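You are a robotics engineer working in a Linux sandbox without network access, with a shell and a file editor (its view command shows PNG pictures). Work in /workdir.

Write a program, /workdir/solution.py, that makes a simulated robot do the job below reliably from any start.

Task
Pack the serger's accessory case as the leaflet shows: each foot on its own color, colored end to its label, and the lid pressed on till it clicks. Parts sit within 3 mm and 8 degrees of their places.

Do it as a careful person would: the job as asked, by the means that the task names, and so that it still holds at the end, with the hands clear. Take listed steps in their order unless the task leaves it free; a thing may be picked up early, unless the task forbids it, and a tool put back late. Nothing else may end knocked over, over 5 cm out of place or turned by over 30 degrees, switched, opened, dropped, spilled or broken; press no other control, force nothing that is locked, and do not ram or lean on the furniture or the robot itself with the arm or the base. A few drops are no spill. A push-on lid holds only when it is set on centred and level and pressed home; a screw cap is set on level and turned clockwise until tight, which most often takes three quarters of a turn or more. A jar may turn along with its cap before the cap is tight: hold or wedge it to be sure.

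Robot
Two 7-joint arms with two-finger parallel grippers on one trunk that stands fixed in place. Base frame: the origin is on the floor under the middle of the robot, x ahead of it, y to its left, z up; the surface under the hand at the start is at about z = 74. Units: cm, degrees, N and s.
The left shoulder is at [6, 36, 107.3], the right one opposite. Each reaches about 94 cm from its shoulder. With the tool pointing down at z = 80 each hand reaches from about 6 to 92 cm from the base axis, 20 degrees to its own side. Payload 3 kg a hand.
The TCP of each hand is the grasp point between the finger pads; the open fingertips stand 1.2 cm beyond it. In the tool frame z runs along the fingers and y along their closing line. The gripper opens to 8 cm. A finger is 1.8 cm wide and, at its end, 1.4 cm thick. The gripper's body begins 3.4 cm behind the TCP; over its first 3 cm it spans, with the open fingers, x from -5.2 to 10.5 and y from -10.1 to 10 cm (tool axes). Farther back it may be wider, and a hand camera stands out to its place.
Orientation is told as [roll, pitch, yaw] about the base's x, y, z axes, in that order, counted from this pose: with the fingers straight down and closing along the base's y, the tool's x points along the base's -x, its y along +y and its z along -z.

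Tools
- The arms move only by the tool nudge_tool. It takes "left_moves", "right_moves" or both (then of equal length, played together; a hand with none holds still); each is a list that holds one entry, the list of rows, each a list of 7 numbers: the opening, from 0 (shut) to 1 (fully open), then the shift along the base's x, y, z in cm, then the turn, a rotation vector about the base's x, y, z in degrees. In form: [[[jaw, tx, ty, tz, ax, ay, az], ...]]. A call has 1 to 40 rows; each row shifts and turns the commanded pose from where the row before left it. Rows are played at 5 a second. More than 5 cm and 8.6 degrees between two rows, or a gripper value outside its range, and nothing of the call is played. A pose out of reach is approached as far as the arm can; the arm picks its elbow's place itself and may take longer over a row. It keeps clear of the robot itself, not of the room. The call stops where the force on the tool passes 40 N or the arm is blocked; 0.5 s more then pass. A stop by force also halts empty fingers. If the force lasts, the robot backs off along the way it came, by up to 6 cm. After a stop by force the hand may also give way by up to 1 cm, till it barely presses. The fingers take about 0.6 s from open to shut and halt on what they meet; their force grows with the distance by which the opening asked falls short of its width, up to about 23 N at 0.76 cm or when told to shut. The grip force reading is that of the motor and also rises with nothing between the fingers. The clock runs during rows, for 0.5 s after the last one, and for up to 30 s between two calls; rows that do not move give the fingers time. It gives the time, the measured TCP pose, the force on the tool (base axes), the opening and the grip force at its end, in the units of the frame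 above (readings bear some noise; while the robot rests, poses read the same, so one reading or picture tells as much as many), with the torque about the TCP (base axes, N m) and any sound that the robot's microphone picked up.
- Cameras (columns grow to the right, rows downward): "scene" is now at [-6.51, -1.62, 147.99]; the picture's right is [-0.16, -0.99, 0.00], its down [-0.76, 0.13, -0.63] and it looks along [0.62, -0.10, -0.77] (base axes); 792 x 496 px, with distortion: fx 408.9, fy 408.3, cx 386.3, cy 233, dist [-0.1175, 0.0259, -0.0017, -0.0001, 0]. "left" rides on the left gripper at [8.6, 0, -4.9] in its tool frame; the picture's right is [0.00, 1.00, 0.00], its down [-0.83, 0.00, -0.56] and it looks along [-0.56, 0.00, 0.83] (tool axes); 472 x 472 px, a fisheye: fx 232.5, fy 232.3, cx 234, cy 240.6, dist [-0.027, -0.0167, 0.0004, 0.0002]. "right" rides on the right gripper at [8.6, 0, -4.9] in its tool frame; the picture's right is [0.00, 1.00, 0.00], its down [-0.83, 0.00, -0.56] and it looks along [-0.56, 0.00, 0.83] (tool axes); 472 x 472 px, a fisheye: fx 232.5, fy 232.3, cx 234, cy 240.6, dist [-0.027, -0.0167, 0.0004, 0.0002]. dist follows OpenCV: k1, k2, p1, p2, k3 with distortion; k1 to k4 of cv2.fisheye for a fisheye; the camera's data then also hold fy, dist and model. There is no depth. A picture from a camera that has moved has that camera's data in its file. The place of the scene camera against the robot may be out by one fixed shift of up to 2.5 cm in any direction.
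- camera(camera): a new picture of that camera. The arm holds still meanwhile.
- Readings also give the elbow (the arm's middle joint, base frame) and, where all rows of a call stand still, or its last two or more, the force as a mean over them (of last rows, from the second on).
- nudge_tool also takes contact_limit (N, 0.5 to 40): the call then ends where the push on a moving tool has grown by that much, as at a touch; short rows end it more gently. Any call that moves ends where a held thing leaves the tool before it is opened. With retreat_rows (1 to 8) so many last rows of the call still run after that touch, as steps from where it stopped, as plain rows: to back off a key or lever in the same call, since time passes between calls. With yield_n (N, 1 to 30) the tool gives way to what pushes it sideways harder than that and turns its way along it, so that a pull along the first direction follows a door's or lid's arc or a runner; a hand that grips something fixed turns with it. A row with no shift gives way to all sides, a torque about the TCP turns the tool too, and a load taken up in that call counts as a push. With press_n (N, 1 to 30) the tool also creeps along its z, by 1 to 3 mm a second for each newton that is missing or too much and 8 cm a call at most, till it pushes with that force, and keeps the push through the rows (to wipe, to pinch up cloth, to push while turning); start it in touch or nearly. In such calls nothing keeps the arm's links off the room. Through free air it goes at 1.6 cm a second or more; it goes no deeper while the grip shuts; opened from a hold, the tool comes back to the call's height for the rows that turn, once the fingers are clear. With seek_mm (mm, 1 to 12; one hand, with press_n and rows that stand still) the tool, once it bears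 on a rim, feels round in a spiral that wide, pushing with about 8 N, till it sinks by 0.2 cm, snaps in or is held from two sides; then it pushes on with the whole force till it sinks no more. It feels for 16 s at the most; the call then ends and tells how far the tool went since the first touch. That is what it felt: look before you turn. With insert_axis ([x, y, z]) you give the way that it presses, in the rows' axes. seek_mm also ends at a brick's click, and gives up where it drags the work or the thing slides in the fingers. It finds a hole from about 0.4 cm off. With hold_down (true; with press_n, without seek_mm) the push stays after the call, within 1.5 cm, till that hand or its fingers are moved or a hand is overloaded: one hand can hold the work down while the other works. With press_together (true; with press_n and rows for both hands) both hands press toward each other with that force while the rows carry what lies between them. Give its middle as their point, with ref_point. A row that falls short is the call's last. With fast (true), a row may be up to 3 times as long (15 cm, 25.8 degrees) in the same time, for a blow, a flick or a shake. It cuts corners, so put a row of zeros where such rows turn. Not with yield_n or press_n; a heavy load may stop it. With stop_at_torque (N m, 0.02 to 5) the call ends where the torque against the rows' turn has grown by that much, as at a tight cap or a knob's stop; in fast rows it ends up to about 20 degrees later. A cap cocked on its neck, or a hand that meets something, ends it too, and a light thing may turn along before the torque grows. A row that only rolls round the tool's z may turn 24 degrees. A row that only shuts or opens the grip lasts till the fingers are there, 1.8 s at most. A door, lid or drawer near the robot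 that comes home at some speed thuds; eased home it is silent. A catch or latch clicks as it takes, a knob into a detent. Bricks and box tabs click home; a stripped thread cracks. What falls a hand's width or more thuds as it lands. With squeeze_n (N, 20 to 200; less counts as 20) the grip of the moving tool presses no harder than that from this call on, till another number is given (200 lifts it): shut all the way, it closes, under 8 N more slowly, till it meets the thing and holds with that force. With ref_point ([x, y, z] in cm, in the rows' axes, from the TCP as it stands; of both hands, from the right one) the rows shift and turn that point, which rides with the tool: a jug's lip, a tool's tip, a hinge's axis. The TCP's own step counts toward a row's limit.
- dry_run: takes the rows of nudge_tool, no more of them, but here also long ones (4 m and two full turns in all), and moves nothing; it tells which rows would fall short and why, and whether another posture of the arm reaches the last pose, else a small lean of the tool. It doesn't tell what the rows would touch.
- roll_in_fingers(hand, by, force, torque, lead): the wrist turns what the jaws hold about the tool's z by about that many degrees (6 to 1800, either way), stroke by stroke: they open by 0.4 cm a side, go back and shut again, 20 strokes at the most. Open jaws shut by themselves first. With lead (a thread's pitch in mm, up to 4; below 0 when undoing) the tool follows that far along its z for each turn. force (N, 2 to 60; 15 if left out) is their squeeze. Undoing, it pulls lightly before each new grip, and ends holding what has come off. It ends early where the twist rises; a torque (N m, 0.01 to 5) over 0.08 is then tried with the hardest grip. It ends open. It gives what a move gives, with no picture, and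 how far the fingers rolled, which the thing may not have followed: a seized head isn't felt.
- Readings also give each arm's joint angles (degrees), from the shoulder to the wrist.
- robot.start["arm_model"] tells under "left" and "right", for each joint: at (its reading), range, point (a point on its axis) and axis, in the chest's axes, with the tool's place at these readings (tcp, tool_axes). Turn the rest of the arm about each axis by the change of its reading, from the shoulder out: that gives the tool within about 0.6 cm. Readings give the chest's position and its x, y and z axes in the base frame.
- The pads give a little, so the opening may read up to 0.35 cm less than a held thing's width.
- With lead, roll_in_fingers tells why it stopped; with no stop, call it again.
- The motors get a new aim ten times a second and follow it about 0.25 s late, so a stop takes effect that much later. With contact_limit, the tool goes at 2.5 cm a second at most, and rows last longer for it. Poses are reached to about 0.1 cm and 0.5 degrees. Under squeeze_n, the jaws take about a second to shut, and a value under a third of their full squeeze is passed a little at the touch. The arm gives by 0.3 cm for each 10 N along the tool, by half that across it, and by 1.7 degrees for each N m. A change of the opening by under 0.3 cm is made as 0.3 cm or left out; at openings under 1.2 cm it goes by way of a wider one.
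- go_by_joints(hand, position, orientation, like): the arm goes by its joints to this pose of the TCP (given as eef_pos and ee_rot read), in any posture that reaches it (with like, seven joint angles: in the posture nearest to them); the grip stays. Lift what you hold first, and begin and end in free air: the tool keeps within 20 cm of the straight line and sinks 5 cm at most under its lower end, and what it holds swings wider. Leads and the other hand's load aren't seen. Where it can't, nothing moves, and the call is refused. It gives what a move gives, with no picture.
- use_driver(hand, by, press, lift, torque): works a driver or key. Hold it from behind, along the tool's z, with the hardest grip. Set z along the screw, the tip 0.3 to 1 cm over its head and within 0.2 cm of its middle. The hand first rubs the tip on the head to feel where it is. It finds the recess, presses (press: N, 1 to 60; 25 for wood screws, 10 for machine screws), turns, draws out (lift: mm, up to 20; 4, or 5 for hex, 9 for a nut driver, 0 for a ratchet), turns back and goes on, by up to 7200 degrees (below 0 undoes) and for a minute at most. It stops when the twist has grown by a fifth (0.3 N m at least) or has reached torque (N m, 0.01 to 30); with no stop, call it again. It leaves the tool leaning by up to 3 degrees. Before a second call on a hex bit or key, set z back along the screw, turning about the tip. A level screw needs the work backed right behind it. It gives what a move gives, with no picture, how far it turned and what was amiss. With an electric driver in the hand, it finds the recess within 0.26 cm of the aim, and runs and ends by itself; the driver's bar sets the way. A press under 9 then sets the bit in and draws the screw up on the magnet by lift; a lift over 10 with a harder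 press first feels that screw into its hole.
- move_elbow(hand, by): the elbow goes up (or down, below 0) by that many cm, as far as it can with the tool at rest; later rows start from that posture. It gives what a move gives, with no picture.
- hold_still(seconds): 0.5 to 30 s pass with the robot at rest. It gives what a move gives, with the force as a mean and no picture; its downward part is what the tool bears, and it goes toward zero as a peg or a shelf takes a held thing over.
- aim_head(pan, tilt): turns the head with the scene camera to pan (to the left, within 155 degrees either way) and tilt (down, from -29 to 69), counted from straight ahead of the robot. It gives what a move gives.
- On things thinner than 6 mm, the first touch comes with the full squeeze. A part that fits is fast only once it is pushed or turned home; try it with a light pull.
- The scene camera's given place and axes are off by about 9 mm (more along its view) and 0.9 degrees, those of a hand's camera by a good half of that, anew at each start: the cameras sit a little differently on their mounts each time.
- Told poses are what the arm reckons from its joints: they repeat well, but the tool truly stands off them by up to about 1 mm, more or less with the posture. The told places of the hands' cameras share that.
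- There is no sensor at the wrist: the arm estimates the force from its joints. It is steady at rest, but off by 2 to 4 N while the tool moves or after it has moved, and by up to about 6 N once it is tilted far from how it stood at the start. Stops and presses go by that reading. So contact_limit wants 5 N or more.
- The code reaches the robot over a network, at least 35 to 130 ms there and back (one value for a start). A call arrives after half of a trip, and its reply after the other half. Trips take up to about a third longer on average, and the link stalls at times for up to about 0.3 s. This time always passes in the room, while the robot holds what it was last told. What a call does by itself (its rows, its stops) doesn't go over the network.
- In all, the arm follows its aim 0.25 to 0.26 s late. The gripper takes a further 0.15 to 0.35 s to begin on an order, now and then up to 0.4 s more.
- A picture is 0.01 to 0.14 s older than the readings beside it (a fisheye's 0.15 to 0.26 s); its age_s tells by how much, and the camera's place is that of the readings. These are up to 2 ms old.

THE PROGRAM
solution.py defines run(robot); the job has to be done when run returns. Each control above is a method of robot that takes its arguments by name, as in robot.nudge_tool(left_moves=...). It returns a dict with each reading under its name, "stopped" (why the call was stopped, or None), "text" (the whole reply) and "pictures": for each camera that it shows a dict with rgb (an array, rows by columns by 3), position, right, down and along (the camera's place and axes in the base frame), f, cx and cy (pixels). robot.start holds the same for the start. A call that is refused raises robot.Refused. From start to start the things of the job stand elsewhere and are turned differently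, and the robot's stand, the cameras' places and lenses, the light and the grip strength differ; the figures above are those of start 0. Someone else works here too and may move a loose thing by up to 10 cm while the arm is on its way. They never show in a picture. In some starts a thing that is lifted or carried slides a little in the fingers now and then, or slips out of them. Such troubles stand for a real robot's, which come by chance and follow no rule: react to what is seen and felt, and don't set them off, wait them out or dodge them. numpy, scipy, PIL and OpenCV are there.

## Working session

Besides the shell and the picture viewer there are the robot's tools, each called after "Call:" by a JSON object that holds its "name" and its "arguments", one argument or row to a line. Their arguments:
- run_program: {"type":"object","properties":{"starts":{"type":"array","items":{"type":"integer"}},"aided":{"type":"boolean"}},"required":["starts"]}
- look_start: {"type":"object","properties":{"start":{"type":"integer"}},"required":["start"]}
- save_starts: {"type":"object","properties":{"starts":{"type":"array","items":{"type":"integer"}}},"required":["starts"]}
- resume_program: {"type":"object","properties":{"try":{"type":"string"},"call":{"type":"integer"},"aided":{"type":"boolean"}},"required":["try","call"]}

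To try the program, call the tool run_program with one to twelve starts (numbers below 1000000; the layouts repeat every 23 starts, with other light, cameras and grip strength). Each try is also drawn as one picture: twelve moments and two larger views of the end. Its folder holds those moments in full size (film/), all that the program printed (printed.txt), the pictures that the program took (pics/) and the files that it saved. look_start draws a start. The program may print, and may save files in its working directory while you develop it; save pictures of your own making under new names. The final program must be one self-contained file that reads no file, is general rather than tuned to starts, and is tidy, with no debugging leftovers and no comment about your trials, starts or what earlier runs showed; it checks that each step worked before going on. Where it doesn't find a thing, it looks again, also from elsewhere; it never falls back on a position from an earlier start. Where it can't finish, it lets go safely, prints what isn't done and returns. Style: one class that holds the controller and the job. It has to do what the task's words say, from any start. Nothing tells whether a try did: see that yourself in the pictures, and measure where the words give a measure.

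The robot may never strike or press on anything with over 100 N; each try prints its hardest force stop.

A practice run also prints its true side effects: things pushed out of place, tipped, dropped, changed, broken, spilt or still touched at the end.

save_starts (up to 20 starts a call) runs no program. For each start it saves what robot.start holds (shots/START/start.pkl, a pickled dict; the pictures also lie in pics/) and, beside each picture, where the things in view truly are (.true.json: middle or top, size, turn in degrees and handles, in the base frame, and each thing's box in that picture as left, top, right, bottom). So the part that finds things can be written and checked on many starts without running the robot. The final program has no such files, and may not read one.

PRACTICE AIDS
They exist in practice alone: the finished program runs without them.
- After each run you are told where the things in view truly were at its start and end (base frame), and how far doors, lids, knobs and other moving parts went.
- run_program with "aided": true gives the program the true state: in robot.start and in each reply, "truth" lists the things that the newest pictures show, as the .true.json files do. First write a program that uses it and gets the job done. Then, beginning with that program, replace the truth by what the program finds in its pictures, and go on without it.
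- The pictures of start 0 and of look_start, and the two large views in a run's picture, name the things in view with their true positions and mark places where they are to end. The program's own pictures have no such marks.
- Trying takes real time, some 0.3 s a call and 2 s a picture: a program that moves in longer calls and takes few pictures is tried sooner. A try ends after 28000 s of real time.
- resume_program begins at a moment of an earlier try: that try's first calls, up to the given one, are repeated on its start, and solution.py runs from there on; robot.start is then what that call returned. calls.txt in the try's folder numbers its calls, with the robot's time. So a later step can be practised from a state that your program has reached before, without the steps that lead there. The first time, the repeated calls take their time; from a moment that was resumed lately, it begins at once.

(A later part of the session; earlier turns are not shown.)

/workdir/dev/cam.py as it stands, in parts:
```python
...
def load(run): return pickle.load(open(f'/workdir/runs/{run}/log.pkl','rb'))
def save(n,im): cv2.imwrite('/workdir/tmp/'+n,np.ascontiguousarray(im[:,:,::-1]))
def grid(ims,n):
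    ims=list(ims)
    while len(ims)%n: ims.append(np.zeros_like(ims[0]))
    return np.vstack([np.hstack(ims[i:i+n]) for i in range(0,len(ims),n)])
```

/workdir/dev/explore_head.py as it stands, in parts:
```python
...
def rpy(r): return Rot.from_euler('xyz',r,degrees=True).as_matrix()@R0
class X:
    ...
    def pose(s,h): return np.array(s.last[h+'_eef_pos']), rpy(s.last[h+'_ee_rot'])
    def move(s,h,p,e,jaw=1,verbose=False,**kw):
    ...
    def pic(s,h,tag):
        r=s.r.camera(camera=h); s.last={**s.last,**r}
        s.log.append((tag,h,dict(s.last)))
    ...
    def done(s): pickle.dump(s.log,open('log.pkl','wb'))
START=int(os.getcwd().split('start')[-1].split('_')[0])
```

```bash
cd /workdir; head -n -28 runs/007_start0/printed.txt | cut -c1-260 | sed 's/0\.0, /0, /g'; python3 -c "
import sys; sys.path.insert(0,'dev')
from cam import *
L=load('007_start0'); g=lambda im:(255*np.clip(im/255*1.3,0,1)**.75).astype(np.uint8)
P=lambda n:[l[2]['pictures'][l[1]]['rgb'][::-1,::-1] for l in L if l[0]==n]
F=P('fingers'); a=[cv2.resize(F[i][40:190,60:410],None,fx=2.5,fy=2.5,interpolation=cv2.INTER_CUBIC) for i in (0,2,4,6)]
save('a.png',g(grid(a,2)))
F=P('elastic foot'); a=[cv2.resize(f[50:250,137:337],None,fx=2,fy=2,interpolation=cv2.INTER_CUBIC) for f in F[1:]]
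F=P('accessory case lid'); a+=[cv2.resize(F[i],(400,400)) for i in (3,5,6,7)]
save('b.png',g(grid(a,4)))
"
```

```text
move left [55.28 -5.   90.26] [0. 0. 0.] [55.31, -5.01, 90.21] [0, 0, 0.0] None [25.2, 28.5, 15.8, 106.1, -10.2, 46.9, 46.2] [0.1, 0.9, 0.0] 8.0
move left [ 55.28 -10.65  89.01] [25.  0.  0.] [55.22, -10.68, 89.04] [25.0, 0, -0.1] None [41.8, 46.8, 9.0, 73.7, -23.0, 80.6, 57.1] [0.5, -0.9, -0.5] 8.0
move left [55.28  0.65 89.01] [-25.   0.   0.] [55.38, 0.71, 89.08] [-25.1, 0, 0.1] None [-1.6, 25.3, 35.4, 124.2, 18.9, 23.0, 13.0] [-1.7, 0.6, -0.2] 8.0
move left [54.49  2.81 87.44] [  0. -25. -60.] [54.43, 2.74, 87.49] [0.3, -24.9, -60.1] None [-4.6, 25.0, 35.6, 133.8, -9.4, 4.3, -25.1] [0.8, 0.9, -0.4] 8.0
move left [57.86 -6.97 90.58] [   0.   25. -120.] [57.79, -6.87, 90.52] [0, 24.9, -119.9] None [23.7, 39.7, 27.3, 89.7, -44.3, 69.5, -51.4] [0.2, 0.6, -0.3] 8.0
move left [62.72 -5.   90.26] [   0.    0. -180.] [62.8, -4.93, 90.21] [-0.1, 0, 179.9] None [1.2, 47.4, 44.8, 88.1, -36.8, 60.1, -124.5] [-0.1, 0.5, -1.3] 8.0
move left [60.97 -3.86 90.58] [ 0. 25. 30.] [61.03, -3.83, 90.57] [-0.1, 25.0, 30.0] None [17.0, 42.0, 17.7, 83.1, 10.9, 68.9, 56.5] [-0.5, -1.0, -0.4] 8.0
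move left [42  8 84] [0. 0. 0.] [42.02, 7.92, 83.99] [-0.1, 0, 0.1] None [20.3, 11.6, 16.3, 145.7, -7.9, 23.4, 43.7] [-0.7, -0.1, -1.2] 8.0
   [1, 0, 0, 0, 0, 0, 0] 5 {} -> [41.99, 8.0, 83.98] [0, 0.1, 0.2] [-0.5, 0.2, -0.7] 8.0 0.1 None 28.9 
   [0.75, 0, 0, 0, 0, 0, 0.0] 5 {} -> [41.98, 8.0, 83.98] [0, 0.1, -0.3] [-0.6, 0.2, -0.7] 6.0 0.0 None 31.1 
   [0.5, 0, 0, 0, 0, 0, 0.0] 5 {} -> [41.99, 8.0, 83.98] [0, 0.1, -0.3] [-0.6, 0.2, -0.7] 4.0 0.1 None 33.1 
   [0.3, 0, 0, 0, 0, 0, 0.0] 5 {} -> [41.99, 8.0, 83.98] [0, 0.1, -0.3] [-0.5, 0.2, -0.6] 2.4 0.0 None 35.3 
   [0.22, 0, 0, 0, 0, 0, 0.0] 5 {} -> [41.99, 8.0, 83.98] [0, 0.1, -0.3] [-0.5, 0.2, -0.6] 1.8 0.1 None 37.5 
   [0.15, 0, 0, 0, 0, 0, 0.0] 5 {} -> [41.99, 8.0, 83.98] [0, 0.1, -0.3] [-0.5, 0.2, -0.6] 1.2 0.1 None 39.5 
   [0, 0, 0, 0, 0, 0, 0] 5 {} -> [41.99, 8.0, 83.98] [0, 0.1, -0.3] [-0.6, 0.2, -0.6] 0.0 17.8 None 41.6 
   [0, 0.05, 0, 0, 0, 0, 0.0] 1 {} -> [42.11, 7.98, 84.0] [0, 0.1, -0.3] [-0.7, 0.1, -0.3] 0.0 18.1 None 42.6 
   [0, 0.05, 0, 0, 0, 0, 0.0] 1 {} -> [42.11, 7.97, 83.99] [0, 0.1, -0.3] [-0.6, 0.1, -0.3] 0.0 18.0 None 43.5 
   [0, 0.05, 0, 0, 0, 0, 0.0] 1 {} -> [42.21, 7.95, 83.99] [0, 0.1, -0.3] [-0.3, -0.1, -0.5] 0.0 18.4 None 44.3 
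   [0, -0.05, 0, 0, 0, 0, 0.0] 1 {} -> [42.12, 7.95, 83.97] [-0.1, 0.1, -0.3] [0.1, -0.2, -0.2] 0.0 18.7 None 45.1 
   [0, -0.05, 0, 0, 0, 0, 0.0] 1 {} -> [42.12, 7.95, 83.97] [0, 0.1, -0.3] [0.1, -0.1, -0.2] 0.0 18.3 None 46.0 
   [0, 0, 0.05, 0, 0, 0, 0.0] 1 {} -> [42.12, 7.95, 83.97] [0, 0.1, -0.3] [0.1, -0.1, -0.2] 0.0 18.0 None 46.8 
   [0, 0, 0.05, 0, 0, 0, 0.0] 1 {} -> [42.14, 8.08, 84.0] [-0.1, 0.1, -0.3] [0.1, -0.2, -0.3] 0.0 18.3 None 47.6 
   [0, 0, -0.05, 0, 0, 0, 0.0] 1 {} -> [42.14, 8.07, 84.0] [0, 0.1, -0.3] [0.2, -0.2, -0.3] 0.0 18.1 None 48.5 
   [0, 0, 0, 0, 0, 0, 0.2] 1 {} -> [42.13, 8.07, 84.0] [-0.1, 0.1, 0.2] [0, 0, -0.5] 0.0 18.4 None 49.3 
   [0, 0, 0, 0, 0, 0, 0.2] 1 {} -> [42.13, 8.07, 84.0] [-0.1, 0.1, 0.2] [0, 0, -0.5] 0.0 17.7 None 50.2 
   [0, 0, 0, 0, 0, 0, 0.2] 1 {} -> [42.13, 8.07, 84.0] [-0.1, 0.1, 0.7] [0.3, 0.3, -0.7] 0.0 18.4 None 51.0 
   [0, 0, 0, 0, 0, 0, -0.2] 1 {} -> [42.13, 8.07, 84.01] [-0.1, 0.1, 0.1] [0.4, 0.5, -0.6] 0.0 18.6 None 51.9 
   [0, 0, 0, 0, 0, 0, -0.2] 1 {} -> [42.13, 8.07, 84.0] [-0.1, 0.1, 0.2] [0.4, 0.5, -0.6] 0.0 18.4 None 52.7 
   [0, 0, 0, 0, 0, 0, 0] 1 {} -> [42.13, 8.07, 84.01] [-0.1, 0.1, 0.2] [0.4, 0.5, -0.5] 0.0 17.6 None 53.5 
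   [0, 0, 0, -0.3, 0, 0, 0.0] 1 {} -> [42.11, 8.05, 83.68] [0, 0.1, 0.2] [0.1, -0.1, -0.1] 0.0 18.5 None 54.4 
   [0, 0, 0, -0.3, 0, 0, 0.0] 1 {} -> [42.11, 8.08, 83.42] [0, 0.2, 0.2] [-0.1, 0.1, -0.2] 0.0 18.3 None 55.2 
move left [42.   8.  76.2] [0. 0. 0.] [41.95, 7.97, 76.19] [0, -0.2, -0.3] None [26.1, 24.9, 8.7, 142.9, -17.1, 12.8, 50.4] [0, 0.2, -0.6] 0.0
   [0, 0, 0, -0.25, 0, 0, 0.0] 1 {} -> [41.95, 7.98, 75.93] [0, -0.2, -0.3] [-0.5, 0.1, -0.1] 0.0 17.4 None 57.3 
   [0, 0, 0, -0.25, 0, 0, 0.0] 1 {} -> [41.97, 8.0, 75.67] [0, -0.2, -0.3] [-0.5, 0, -0.5] 0.0 18.1 None 58.1 
   [0, 0, 0, -0.25, 0, 0, 0.0] 1 {} -> [41.95, 7.98, 75.42] [0, -0.2, -0.3] [-0.4, -0.4, -0.3] 0.0 18.0 None 59.0 
   [0, 0, 0, -0.25, 0, 0, 0.0] 1 {} -> [41.94, 8.0, 75.22] [0, -0.1, -0.3] [-0.9, -0.5, 0.6] 0.0 18.7 None 59.8 
   [0, 0, 0, -0.25, 0, 0, 0.0] 1 {} -> [41.94, 8.0, 75.22] [0, -0.1, -0.3] [-2.5, 1.0, 8.6] 0.0 17.9 None 60.6 
   [0, 0, 0, -0.25, 0, 0, 0.0] 1 {} -> [41.94, 8.0, 75.22] [0, -0.1, -0.3] [-3.8, 2.1, 14.0] 0.0 18.3 None 61.5 
move left [42  8 84] [0. 0. 0.] [42.03, 7.94, 83.47] [0, 0, 0.2] None [20.6, 12.4, 15.9, 145.6, -8.8, 22.7, 44.5] [0, 0.4, -0.6] 0.0
{'stopped': None, 'text': 'left hand would fall short: row 1 (row 1: the arm is stretched; short by 11.1 cm and 0.0 degrees; no clear posture reaches the last pose from here)', 'left hand would fall short': 'row 1 (row 1: the arm is stretched; short by 11.1 cm
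piping foot 140.0
move left [40.3  22.6  75.85] [  0.   0. 140.] [40.31, 22.61, 75.88] [0.1, 0, 140.3] None [90.9, 37.1, -52.8, 150.3, 80.8, 29.3, 105.3] [0.7, -0.8, -0.6] 3.2
   [0, 0, 0, 0, 0, 0, 0] 5 {} -> [40.3, 22.61, 75.89] [0.2, 0, 140.3] [0.6, -0.8, -0.6] 1.73 23.2 None 71.6 
     truth piping foot [40.3, 22.6, 74.7] -130.0 0 [74.0, 75.5]
move left [40.3 22.6 81. ] [  0.   0. 140.] [40.33, 22.65, 80.99] [-0.3, -0.1, 140.2] None [103.0, 28.6, -67.6, 155.3, 65.0, 28.9, 116.3] [0.6, -0.4, -1.6] 1.73
     truth piping foot [40.3, 22.6, 79.8] -130.0 1 [79.1, 80.6]
move left [58.  -7.1 81. ] [   0.    0. -180.] [57.91, -7.03, 80.94] [0.2, 0.1, 179.7] None [43.0, 42.0, -3.8, 97.4, 4.1, 40.6, -143.2] [0.4, 0.4, -0.8] 1.73
     truth piping foot [57.8, -7.1, 79.8] -90.0 0 [79.1, 80.6]
move left [58.   -7.1  79.05] [   0.    0. -180.] [57.99, -7.05, 79.01] [0, -0.1, 179.7] None [42.8, 44.4, -3.5, 96.2, 3.9, 39.6, -143.0] [0, -0.3, -1.3] 1.73
     truth piping foot [58.0, -7.1, 77.9] -90.0 0 [77.2, 78.7]
   [0, 0, 0, -0.2, 0, 0, 0.0] 1 {} -> [58.01, -7.1, 78.87] [0, -0.1, 179.7] [0.1, -0.4, -1.2] 1.73 23.3 None 85.4 
   [0, 0, 0, -0.2, 0, 0, 0.0] 1 {} -> [58.0, -7.07, 78.65] [0, -0.1, 179.7] [-0.2, -0.3, -0.6] 1.73 22.7 None 86.2 
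   [0, 0, 0, -0.2, 0, 0, 0.0] 1 {} -> [58.02, -7.09, 78.49] [0, -0.1, 179.7] [-0.3, -0.1, -0.4] 1.73 22.6 None 87.1 
   [0, 0, 0, -0.2, 0, 0, 0.0] 1 {} -> [58.02, -7.09, 78.28] [0, -0.1, 179.7] [-0.5, -0.5, -0.3] 1.73 23.0 None 87.9 
   [0, 0, 0, -0.2, 0, 0, 0.0] 1 {} -> [58.04, -7.11, 78.26] [0.1, -0.1, 179.7] [-0.7, -0.1, 2.6] 1.73 22.9 None 88.8 
     truth piping foot [58.0, -7.2, 77.1] -90.0 0 [76.4, 77.9]
   [0.29, 0, 0, 0, 0, 0, 0.0] 5 {} -> [58.02, -7.11, 78.09] [0, -0.1, 179.8] [-1.0, 0, 1.2] 2.33 0.1 None 90.9 
     truth piping foot [58.0, -7.2, 77.1] -90.0 0 [76.4, 77.8]
     truth piping foot [58.0, -7.2, 77.1] -90.0 0 [76.4, 77.9]
     truth accessory case [61.0, -9.0, 75.9] -90.0 0 [74.9, 76.9]
elastic foot -82.0
move left [54.8  27.1  76.75] [  0.   0. -82.] [54.81, 27.18, 76.8] [-0.1, 0.4, -82.1] None [35.4, 29.3, -20.8, 134.6, 28.8, 20.4, -92.4] [0.8, 0.5, -0.5] 3.23
   [0, 0, 0, 0, 0, 0, 0] 5 {} -> [54.8, 27.16, 76.81] [-0.1, 0.4, -82.1] [0.9, 0.4, -0.6] 1.73 22.4 None 99.7 
     truth elastic foot [54.8, 27.1, 75.6] 8.0 0 [74.9, 76.3]
move left [54.8 27.1 81. ] [  0.   0. -82.] [54.75, 27.06, 80.98] [0.2, -0.2, -82.1] None [38.5, 22.6, -24.9, 136.9, 23.8, 23.9, -88.9] [-0.5, 0.1, -0.5] 1.73
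     truth elastic foot [54.8, 27.0, 79.8] 8.0 1 [79.0, 80.5]
move left [58.  -3.3 81. ] [   0.    0. -180.] [58.0, -3.34, 80.95] [0.1, 0.3, -179.8] None [39.9, 38.7, -3.0, 103.4, 2.8, 37.7, -144.4] [-0.3, 0.6, -1.0] 1.73
     truth elastic foot [58.0, -3.4, 79.8] -90.0 0 [79.0, 80.5]
move left [58.   -3.3  79.05] [   0.    0. -180.] [58.01, -3.27, 79.07] [0, -0.2, 179.8] None [40.7, 41.1, -3.9, 102.4, 4.4, 36.9, -145.9] [-0.4, -0.7, -1.3] 1.73
     truth elastic foot [58.0, -3.3, 77.9] -90.0 1 [77.2, 78.6]
   [0, 0, 0, -0.2, 0, 0, 0.0] 1 {} -> [57.99, -3.29, 78.85] [-0.1, -0.2, 179.8] [0, -0.7, -0.9] 1.73 22.7 None 107.0 
   [0, 0, 0, -0.2, 0, 0, 0.0] 1 {} -> [58.0, -3.27, 78.67] [0, -0.2, 179.8] [0.1, -0.3, -0.6] 1.73 22.4 None 107.8 
   [0, 0, 0, -0.2, 0, 0, 0.0] 1 {} -> [58.03, -3.3, 78.54] [0, -0.2, 179.8] [0.2, -0.7, -0.8] 1.73 23.2 None 108.7 
   [0, 0, 0, -0.2, 0, 0, 0.0] 1 {} -> [58.03, -3.3, 78.31] [0, -0.2, 179.8] [0.6, -0.5, -0.6] 1.73 23.5 None 109.5 
   [0, 0, 0, -0.2, 0, 0, 0.0] 1 {} -> [58.04, -3.32, 78.28] [0, -0.1, 179.8] [0.2, 0.1, 3.0] 1.73 23.0 None 110.4 
     truth elastic foot [58.0, -3.4, 77.1] -90.0 0 [76.4, 77.8]
   [0.29, 0, 0, 0, 0, 0, 0.0] 5 {} -> [58.03, -3.31, 78.09] [0, -0.1, 179.8] [0.8, 0, 0.0] 2.33 0.0 None 112.6 
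     truth elastic foot [58.0, -3.4, 77.1] -90.0 0 [76.4, 77.8]
```

View /workdir/tmp/a.png

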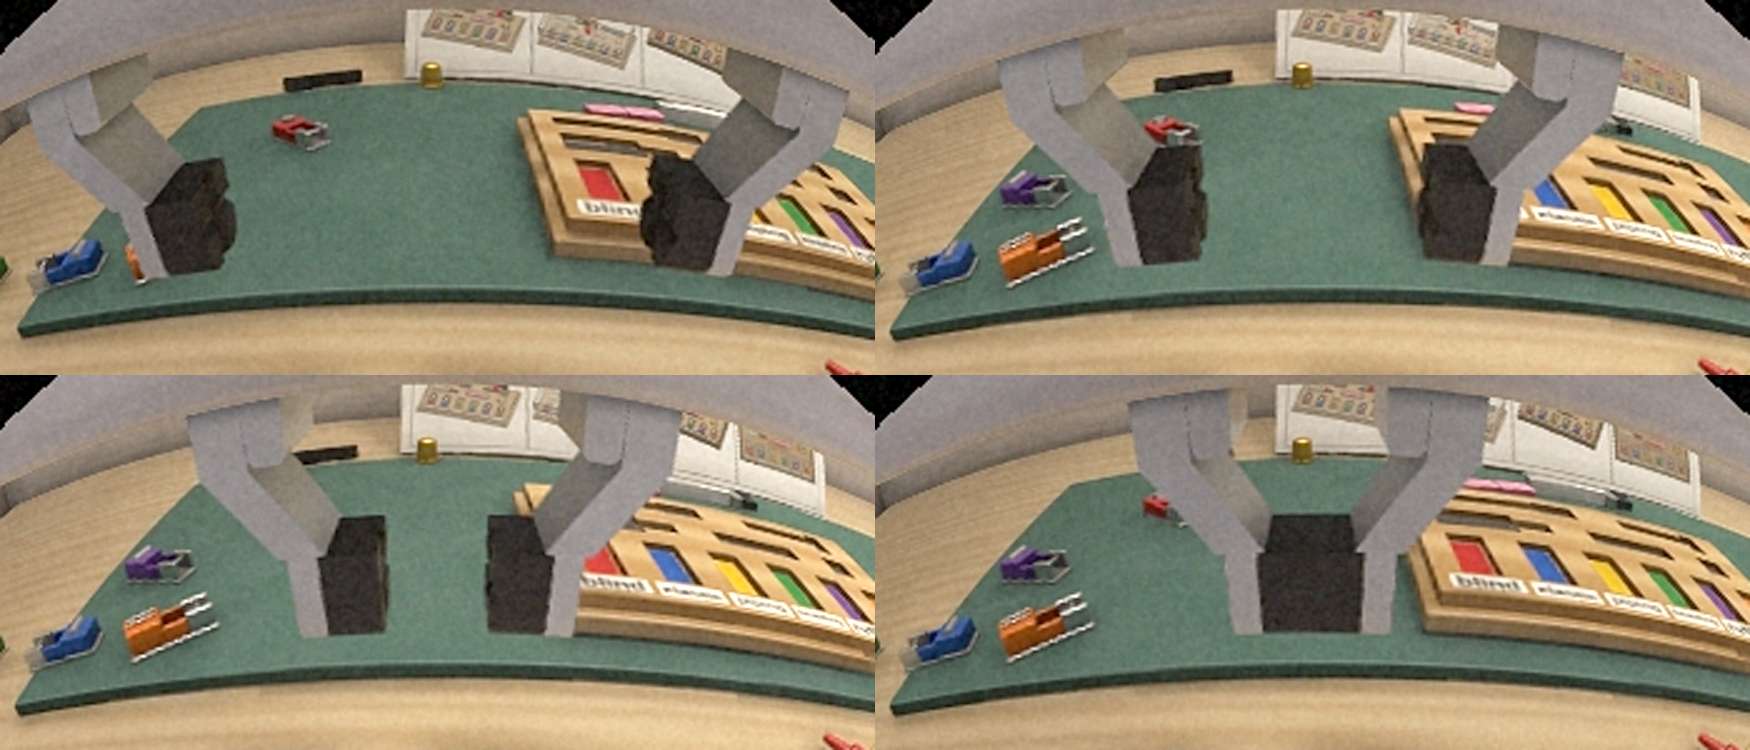

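View /workdir/tmp/b.png

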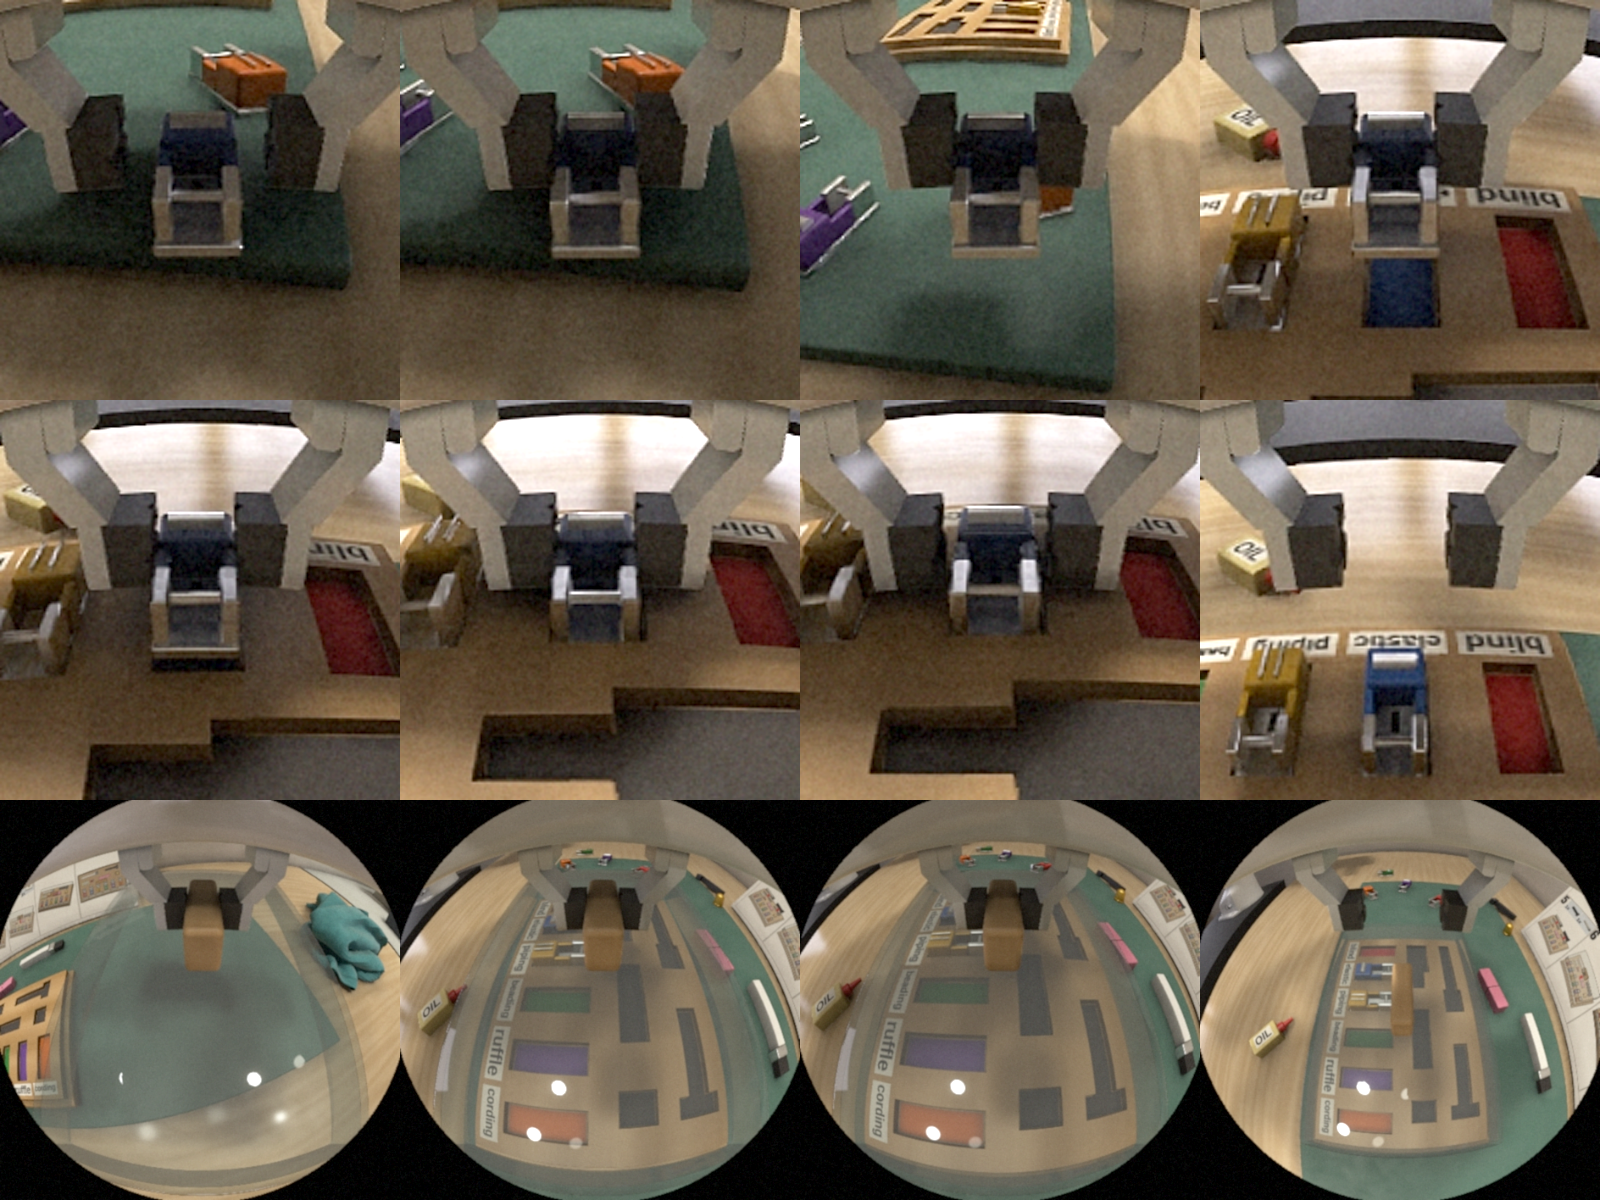

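```bash
cd /workdir; tail -22 runs/007_start0/calls.txt | head -6; cat dev/explore_head.py > solution.py; cat >> solution.py <<'E'
def run(robot):
    x=X(robot); base=set(robot.start)
    def rows(h,r,**kw):
        x.last=robot.nudge_tool(**{h+'_moves':[[[float(v) for v in q] for q in r]]},**kw)
        L=x.last; print('  ',np.round(r[0],2).tolist()[1:4],kw,'->',L[h+'_eef_pos'],L[h+'_wrist_force'],L[h+'_grip_width'],L['stopped'],{k:v for k,v in L.items() if not k.startswith(('left','right','chest','head','text','pict','truth','time','stopped'))},[t for t in L['text'].split('\n') if not t.startswith(('left','right','chest','head','time'))])
    for i in range(7): rows('right',[[0,0,0,-.3,0,0,0]])
    rows('right',[[0,0,0,1.2,0,0,0]]); rows('right',[[0,0,0,.6,0,0,0]]); rows('right',[[0,0,0,.4,0,0,0]])
    print([(t['name'],t['centre']) for t in robot.camera(camera='right')['truth'] if 'case' in t['name']])
    rows('right',[[0,0,0,-.3,0,0,0]]*4,contact_limit=6); rows('right',[[0,0,0,0,0,0,0]]);rows('right',[[0,0,0,.1,0,0,0]])
E
```

```text
109 127.7 s nudge_tool
110 127.8 s camera
111 131.6 s nudge_tool
112 131.8 s camera
113 132.8 s nudge_tool
114 133.0 s camera
```

Call:
{"name": "resume_program", "arguments": {
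  "try": "007_start0",
  "call": 116,
  "aided": true
}}

```text
start 0: the program ran to its end; ended at 147 s after 14 calls; force stops 0; side effects: ac lid is still touched; picture: runs/008_start0/film.png
truly, at the start (base frame, cm): accessory case middle [61.0, -9.0, 75.9], turned -90.0 degrees; blind hem foot middle [68.0, 16.9, 75.6], turned 135.0 degrees; elastic foot middle [54.8, 27.1, 75.6], turned 8.0 degrees; piping foot middle [40.3, 22.6, 74.7], turned -130.0 degrees; beading foot middle [56.5, 36.0, 74.8], turned 85.0 degrees; ruffle foot middle [61.7, 23.9, 75.7], turned 161.0 degrees; cording foot middle [54.5, 20.3, 75.7], turned -150.0 degrees; oil bottle middle [45.8, -10.5, 74.8], turned 45.0 degrees; needle case middle [71.9, -4.5, 75.6], turned -79.0 degrees; thimble middle [79.9, 8.9, 76.0], turned 12.0 degrees; looper brush middle [76.2, -13.0, 75.6], turned -86.0 degrees; needle inserter middle [83.1, 18.0, 75.2], turned 126.0 degrees; accessory case lid middle [59.0, -34.3, 77.7], turned 161.0 degrees; accessory board middle [66.2, -9.0, 74.4], turned -90.0 degrees; teal t-shirt middle [64.7, -62.1, 76.8], its own corners (two of the hem, then the upper outer ends) [[58.4, -60.3, 74.2], [61.3, -69.0, 74.2], [64.3, -71.7, 74.1], [60.3, -53.9, 74.1]], the middle of its top edge [74.7, -64.2, 74.2], 20% lying open
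truly, at the end (base frame, cm): accessory case middle [61.0, -9.0, 76.0], turned -90.0 degrees; blind hem foot middle [68.0, 16.9, 75.6], turned 135.0 degrees; elastic foot middle [58.0, -3.4, 77.2], turned -90.0 degrees; piping foot middle [57.9, -7.2, 77.2], turned -90.0 degrees; beading foot middle [56.5, 36.0, 74.8], turned 85.0 degrees; ruffle foot middle [61.7, 23.9, 75.7], turned 161.0 degrees; cording foot middle [54.5, 20.3, 75.7], turned -150.0 degrees; oil bottle middle [45.8, -10.5, 74.8], turned 45.0 degrees; needle case middle [71.9, -4.5, 75.6], turned -79.0 degrees; thimble middle [79.9, 8.9, 76.0], turned 12.0 degrees; looper brush middle [76.2, -13.0, 75.6], turned -86.0 degrees; needle inserter middle [83.1, 18.0, 75.2], turned 125.0 degrees; accessory case lid middle [61.0, -9.0, 79.0], turned -90.0 degrees; accessory board middle [66.2, -9.0, 74.4], turned -90.0 degrees; accessory case leaflet middle [93.4, -10.1, 87.3], turned -92.0 degrees
   [0.0, 0.0, -0.3] {} -> [60.96, -8.99, 81.77] [-0.8, 0.1, -1.9] 1.58 None {} []
   [0.0, 0.0, -0.3] {} -> [60.98, -9.01, 81.53] [0.2, 0.2, -0.3] 1.58 None {} []
   [0.0, 0.0, -0.3] {} -> [61.0, -8.99, 81.52] [-1.3, -0.3, 5.7] 1.58 None {} []
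   [0.0, 0.0, -0.3] {} -> [61.01, -8.98, 81.51] [-1.6, -2.1, 11.5] 1.58 None {} []
   [0.0, 0.0, -0.3] {} -> [60.99, -9.02, 81.43] [-6.1, -5.3, 18.3] 1.58 None {'heard': 'snap'} ['heard: snap']
   [0.0, 0.0, -0.3] {} -> [60.99, -9.02, 81.43] [-6.9, -4.9, 22.9] 1.58 None {} []
   [0.0, 0.0, -0.3] {} -> [61.0, -9.01, 81.42] [-9.3, -6.2, 29.2] 1.58 None {} []
   [0.0, 0.0, 1.2] {} -> [60.99, -9.01, 81.43] [0.8, -0.6, 3.9] 1.58 None {} []
   [0.0, 0.0, 0.6] {} -> [60.84, -9.02, 81.5] [1.3, 0.1, -6.9] 1.58 None {} []
   [0.0, 0.0, 0.4] {} -> [60.93, -9.03, 81.99] [0.4, 0.5, -9.5] 1.58 None {} []
[('accessory case', [60.9, -9.0, 76.5]), ('needle case', [71.9, -4.5, 75.6]), ('accessory case lid', [60.9, -9.0, 79.5]), ('accessory case leaflet', [93.4, -10.1, 87.3])]
   [0.0, 0.0, -0.3] {'contact_limit': 6} -> [60.95, -9.02, 81.43] [-2.0, 0.0, -4.6] 1.58 stopped in row 4 (right hand): the force on the tool changed by as much as was asked; the commanded pose now lies on the row's line, as far along as the tool got {} ["stopped in row 4 (right hand): the force on the tool changed by as much as was asked; the commanded pose now lies on the row's line, as far along as the tool got"]
   [0, 0, 0] {} -> [60.95, -9.03, 81.43] [-0.3, 0.3, -7.1] 1.58 None {} []
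   [0.0, 0.0, 0.1] {} -> [60.95, -9.04, 81.48] [1.3, 0.9, -8.6] 1.58 None {} []
```

```bash
cd /workdir
cat dev/explore_head.py > solution.py; cat >> solution.py <<'E'
def run(robot):
    x=X(robot)
    T={t['name']:t for t in robot.start['truth']}
    c=np.array(T['accessory case']['centre']); bx=T['accessory board']['centre'][0]
    S={'left':np.array([6,36,107.3]),'right':np.array([6,-36,107.3])}; sg={'left':1,'right':-1}
    def ok(h,p,R):
        v=p-20.7*R[:,2]-S[h]; a=v@R[:,2]; b=np.linalg.norm(v-a*R[:,2]); return np.hypot(a,b-8.8)<70
    def look(h,at,e,dist,tag,xmax):
        d=at-S[h]; az=np.degrees(np.arctan2(d[1],d[0])); e=[e[0]*sg[h],e[1],az+e[2]*sg[h]]; R=rpy(e)
        p=at-R@[-.56,0,.83]*dist-R@[8.6,0,-4.9]; p[2]=max(p[2],83.5); p[0]=min(p[0],xmax)
        while not ok(h,p,R): p[:2]-=d[:2]/np.linalg.norm(d[:2])
        x.move(h,p,e); x.last=robot.nudge_tool(**{h+'_moves':[[[1,0,0,0,0,0,0]]*2]}); x.pic(h,tag)
    x.move('left',[48,20,100],[0,0,0]); x.move('right',[48,-22,100],[0,0,0]); x.pic('left','over'); x.pic('right','over')
    if START==1:
        for ye in (0,-90,-180):
            x.move('left',[50,14,96],[0,0,ye])
            if ye==0: x.move('right',[50,-10,99],[0,-50,90])
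            x.pic('right','hand')
        x.move('right',[48,-22,100],[0,0,0]); x.move('left',[48,20,100],[0,0,0])
    x.move('right',[38,-38,100],[0,0,0])
    for h in ('left','right'):
        for e in ([0,0,70],[25,0,20],[-22,0,20],[0,22,-40],[0,-18,-80],[0,0,-150],[0,0,0]):
            look(h,c+[0,0,1],e,21,'case',bx+6)
        for p in ([42,8],[42,38],[72,42],[72,15]) if h=='left' else ([70,-28],[42,-22]):
            x.move(h,[p[0],p[1],94],[0,0,0]); x.pic(h,'survey')
        for n,t in sorted(T.items(),key=lambda kv:kv[1]['centre'][1]*sg[h]):
            if n in('accessory case','accessory board','accessory case leaflet','teal t-shirt'): continue
            if (t['centre'][1]>-5)!=(h=='left'): continue
            for e in ([0,0,25],[0,0,-40]): look(h,np.array(t['centre']),e,15,n,bx+10 if t['centre'][1]<32 else 100)
        x.move(h,[*x.pose(h)[0][:2],88],[0,0,x.yaw[h]])
        x.move(h,[38,38*sg[h],100],[0,0,0])
    x.done()
E
```

```text
(no output)
```

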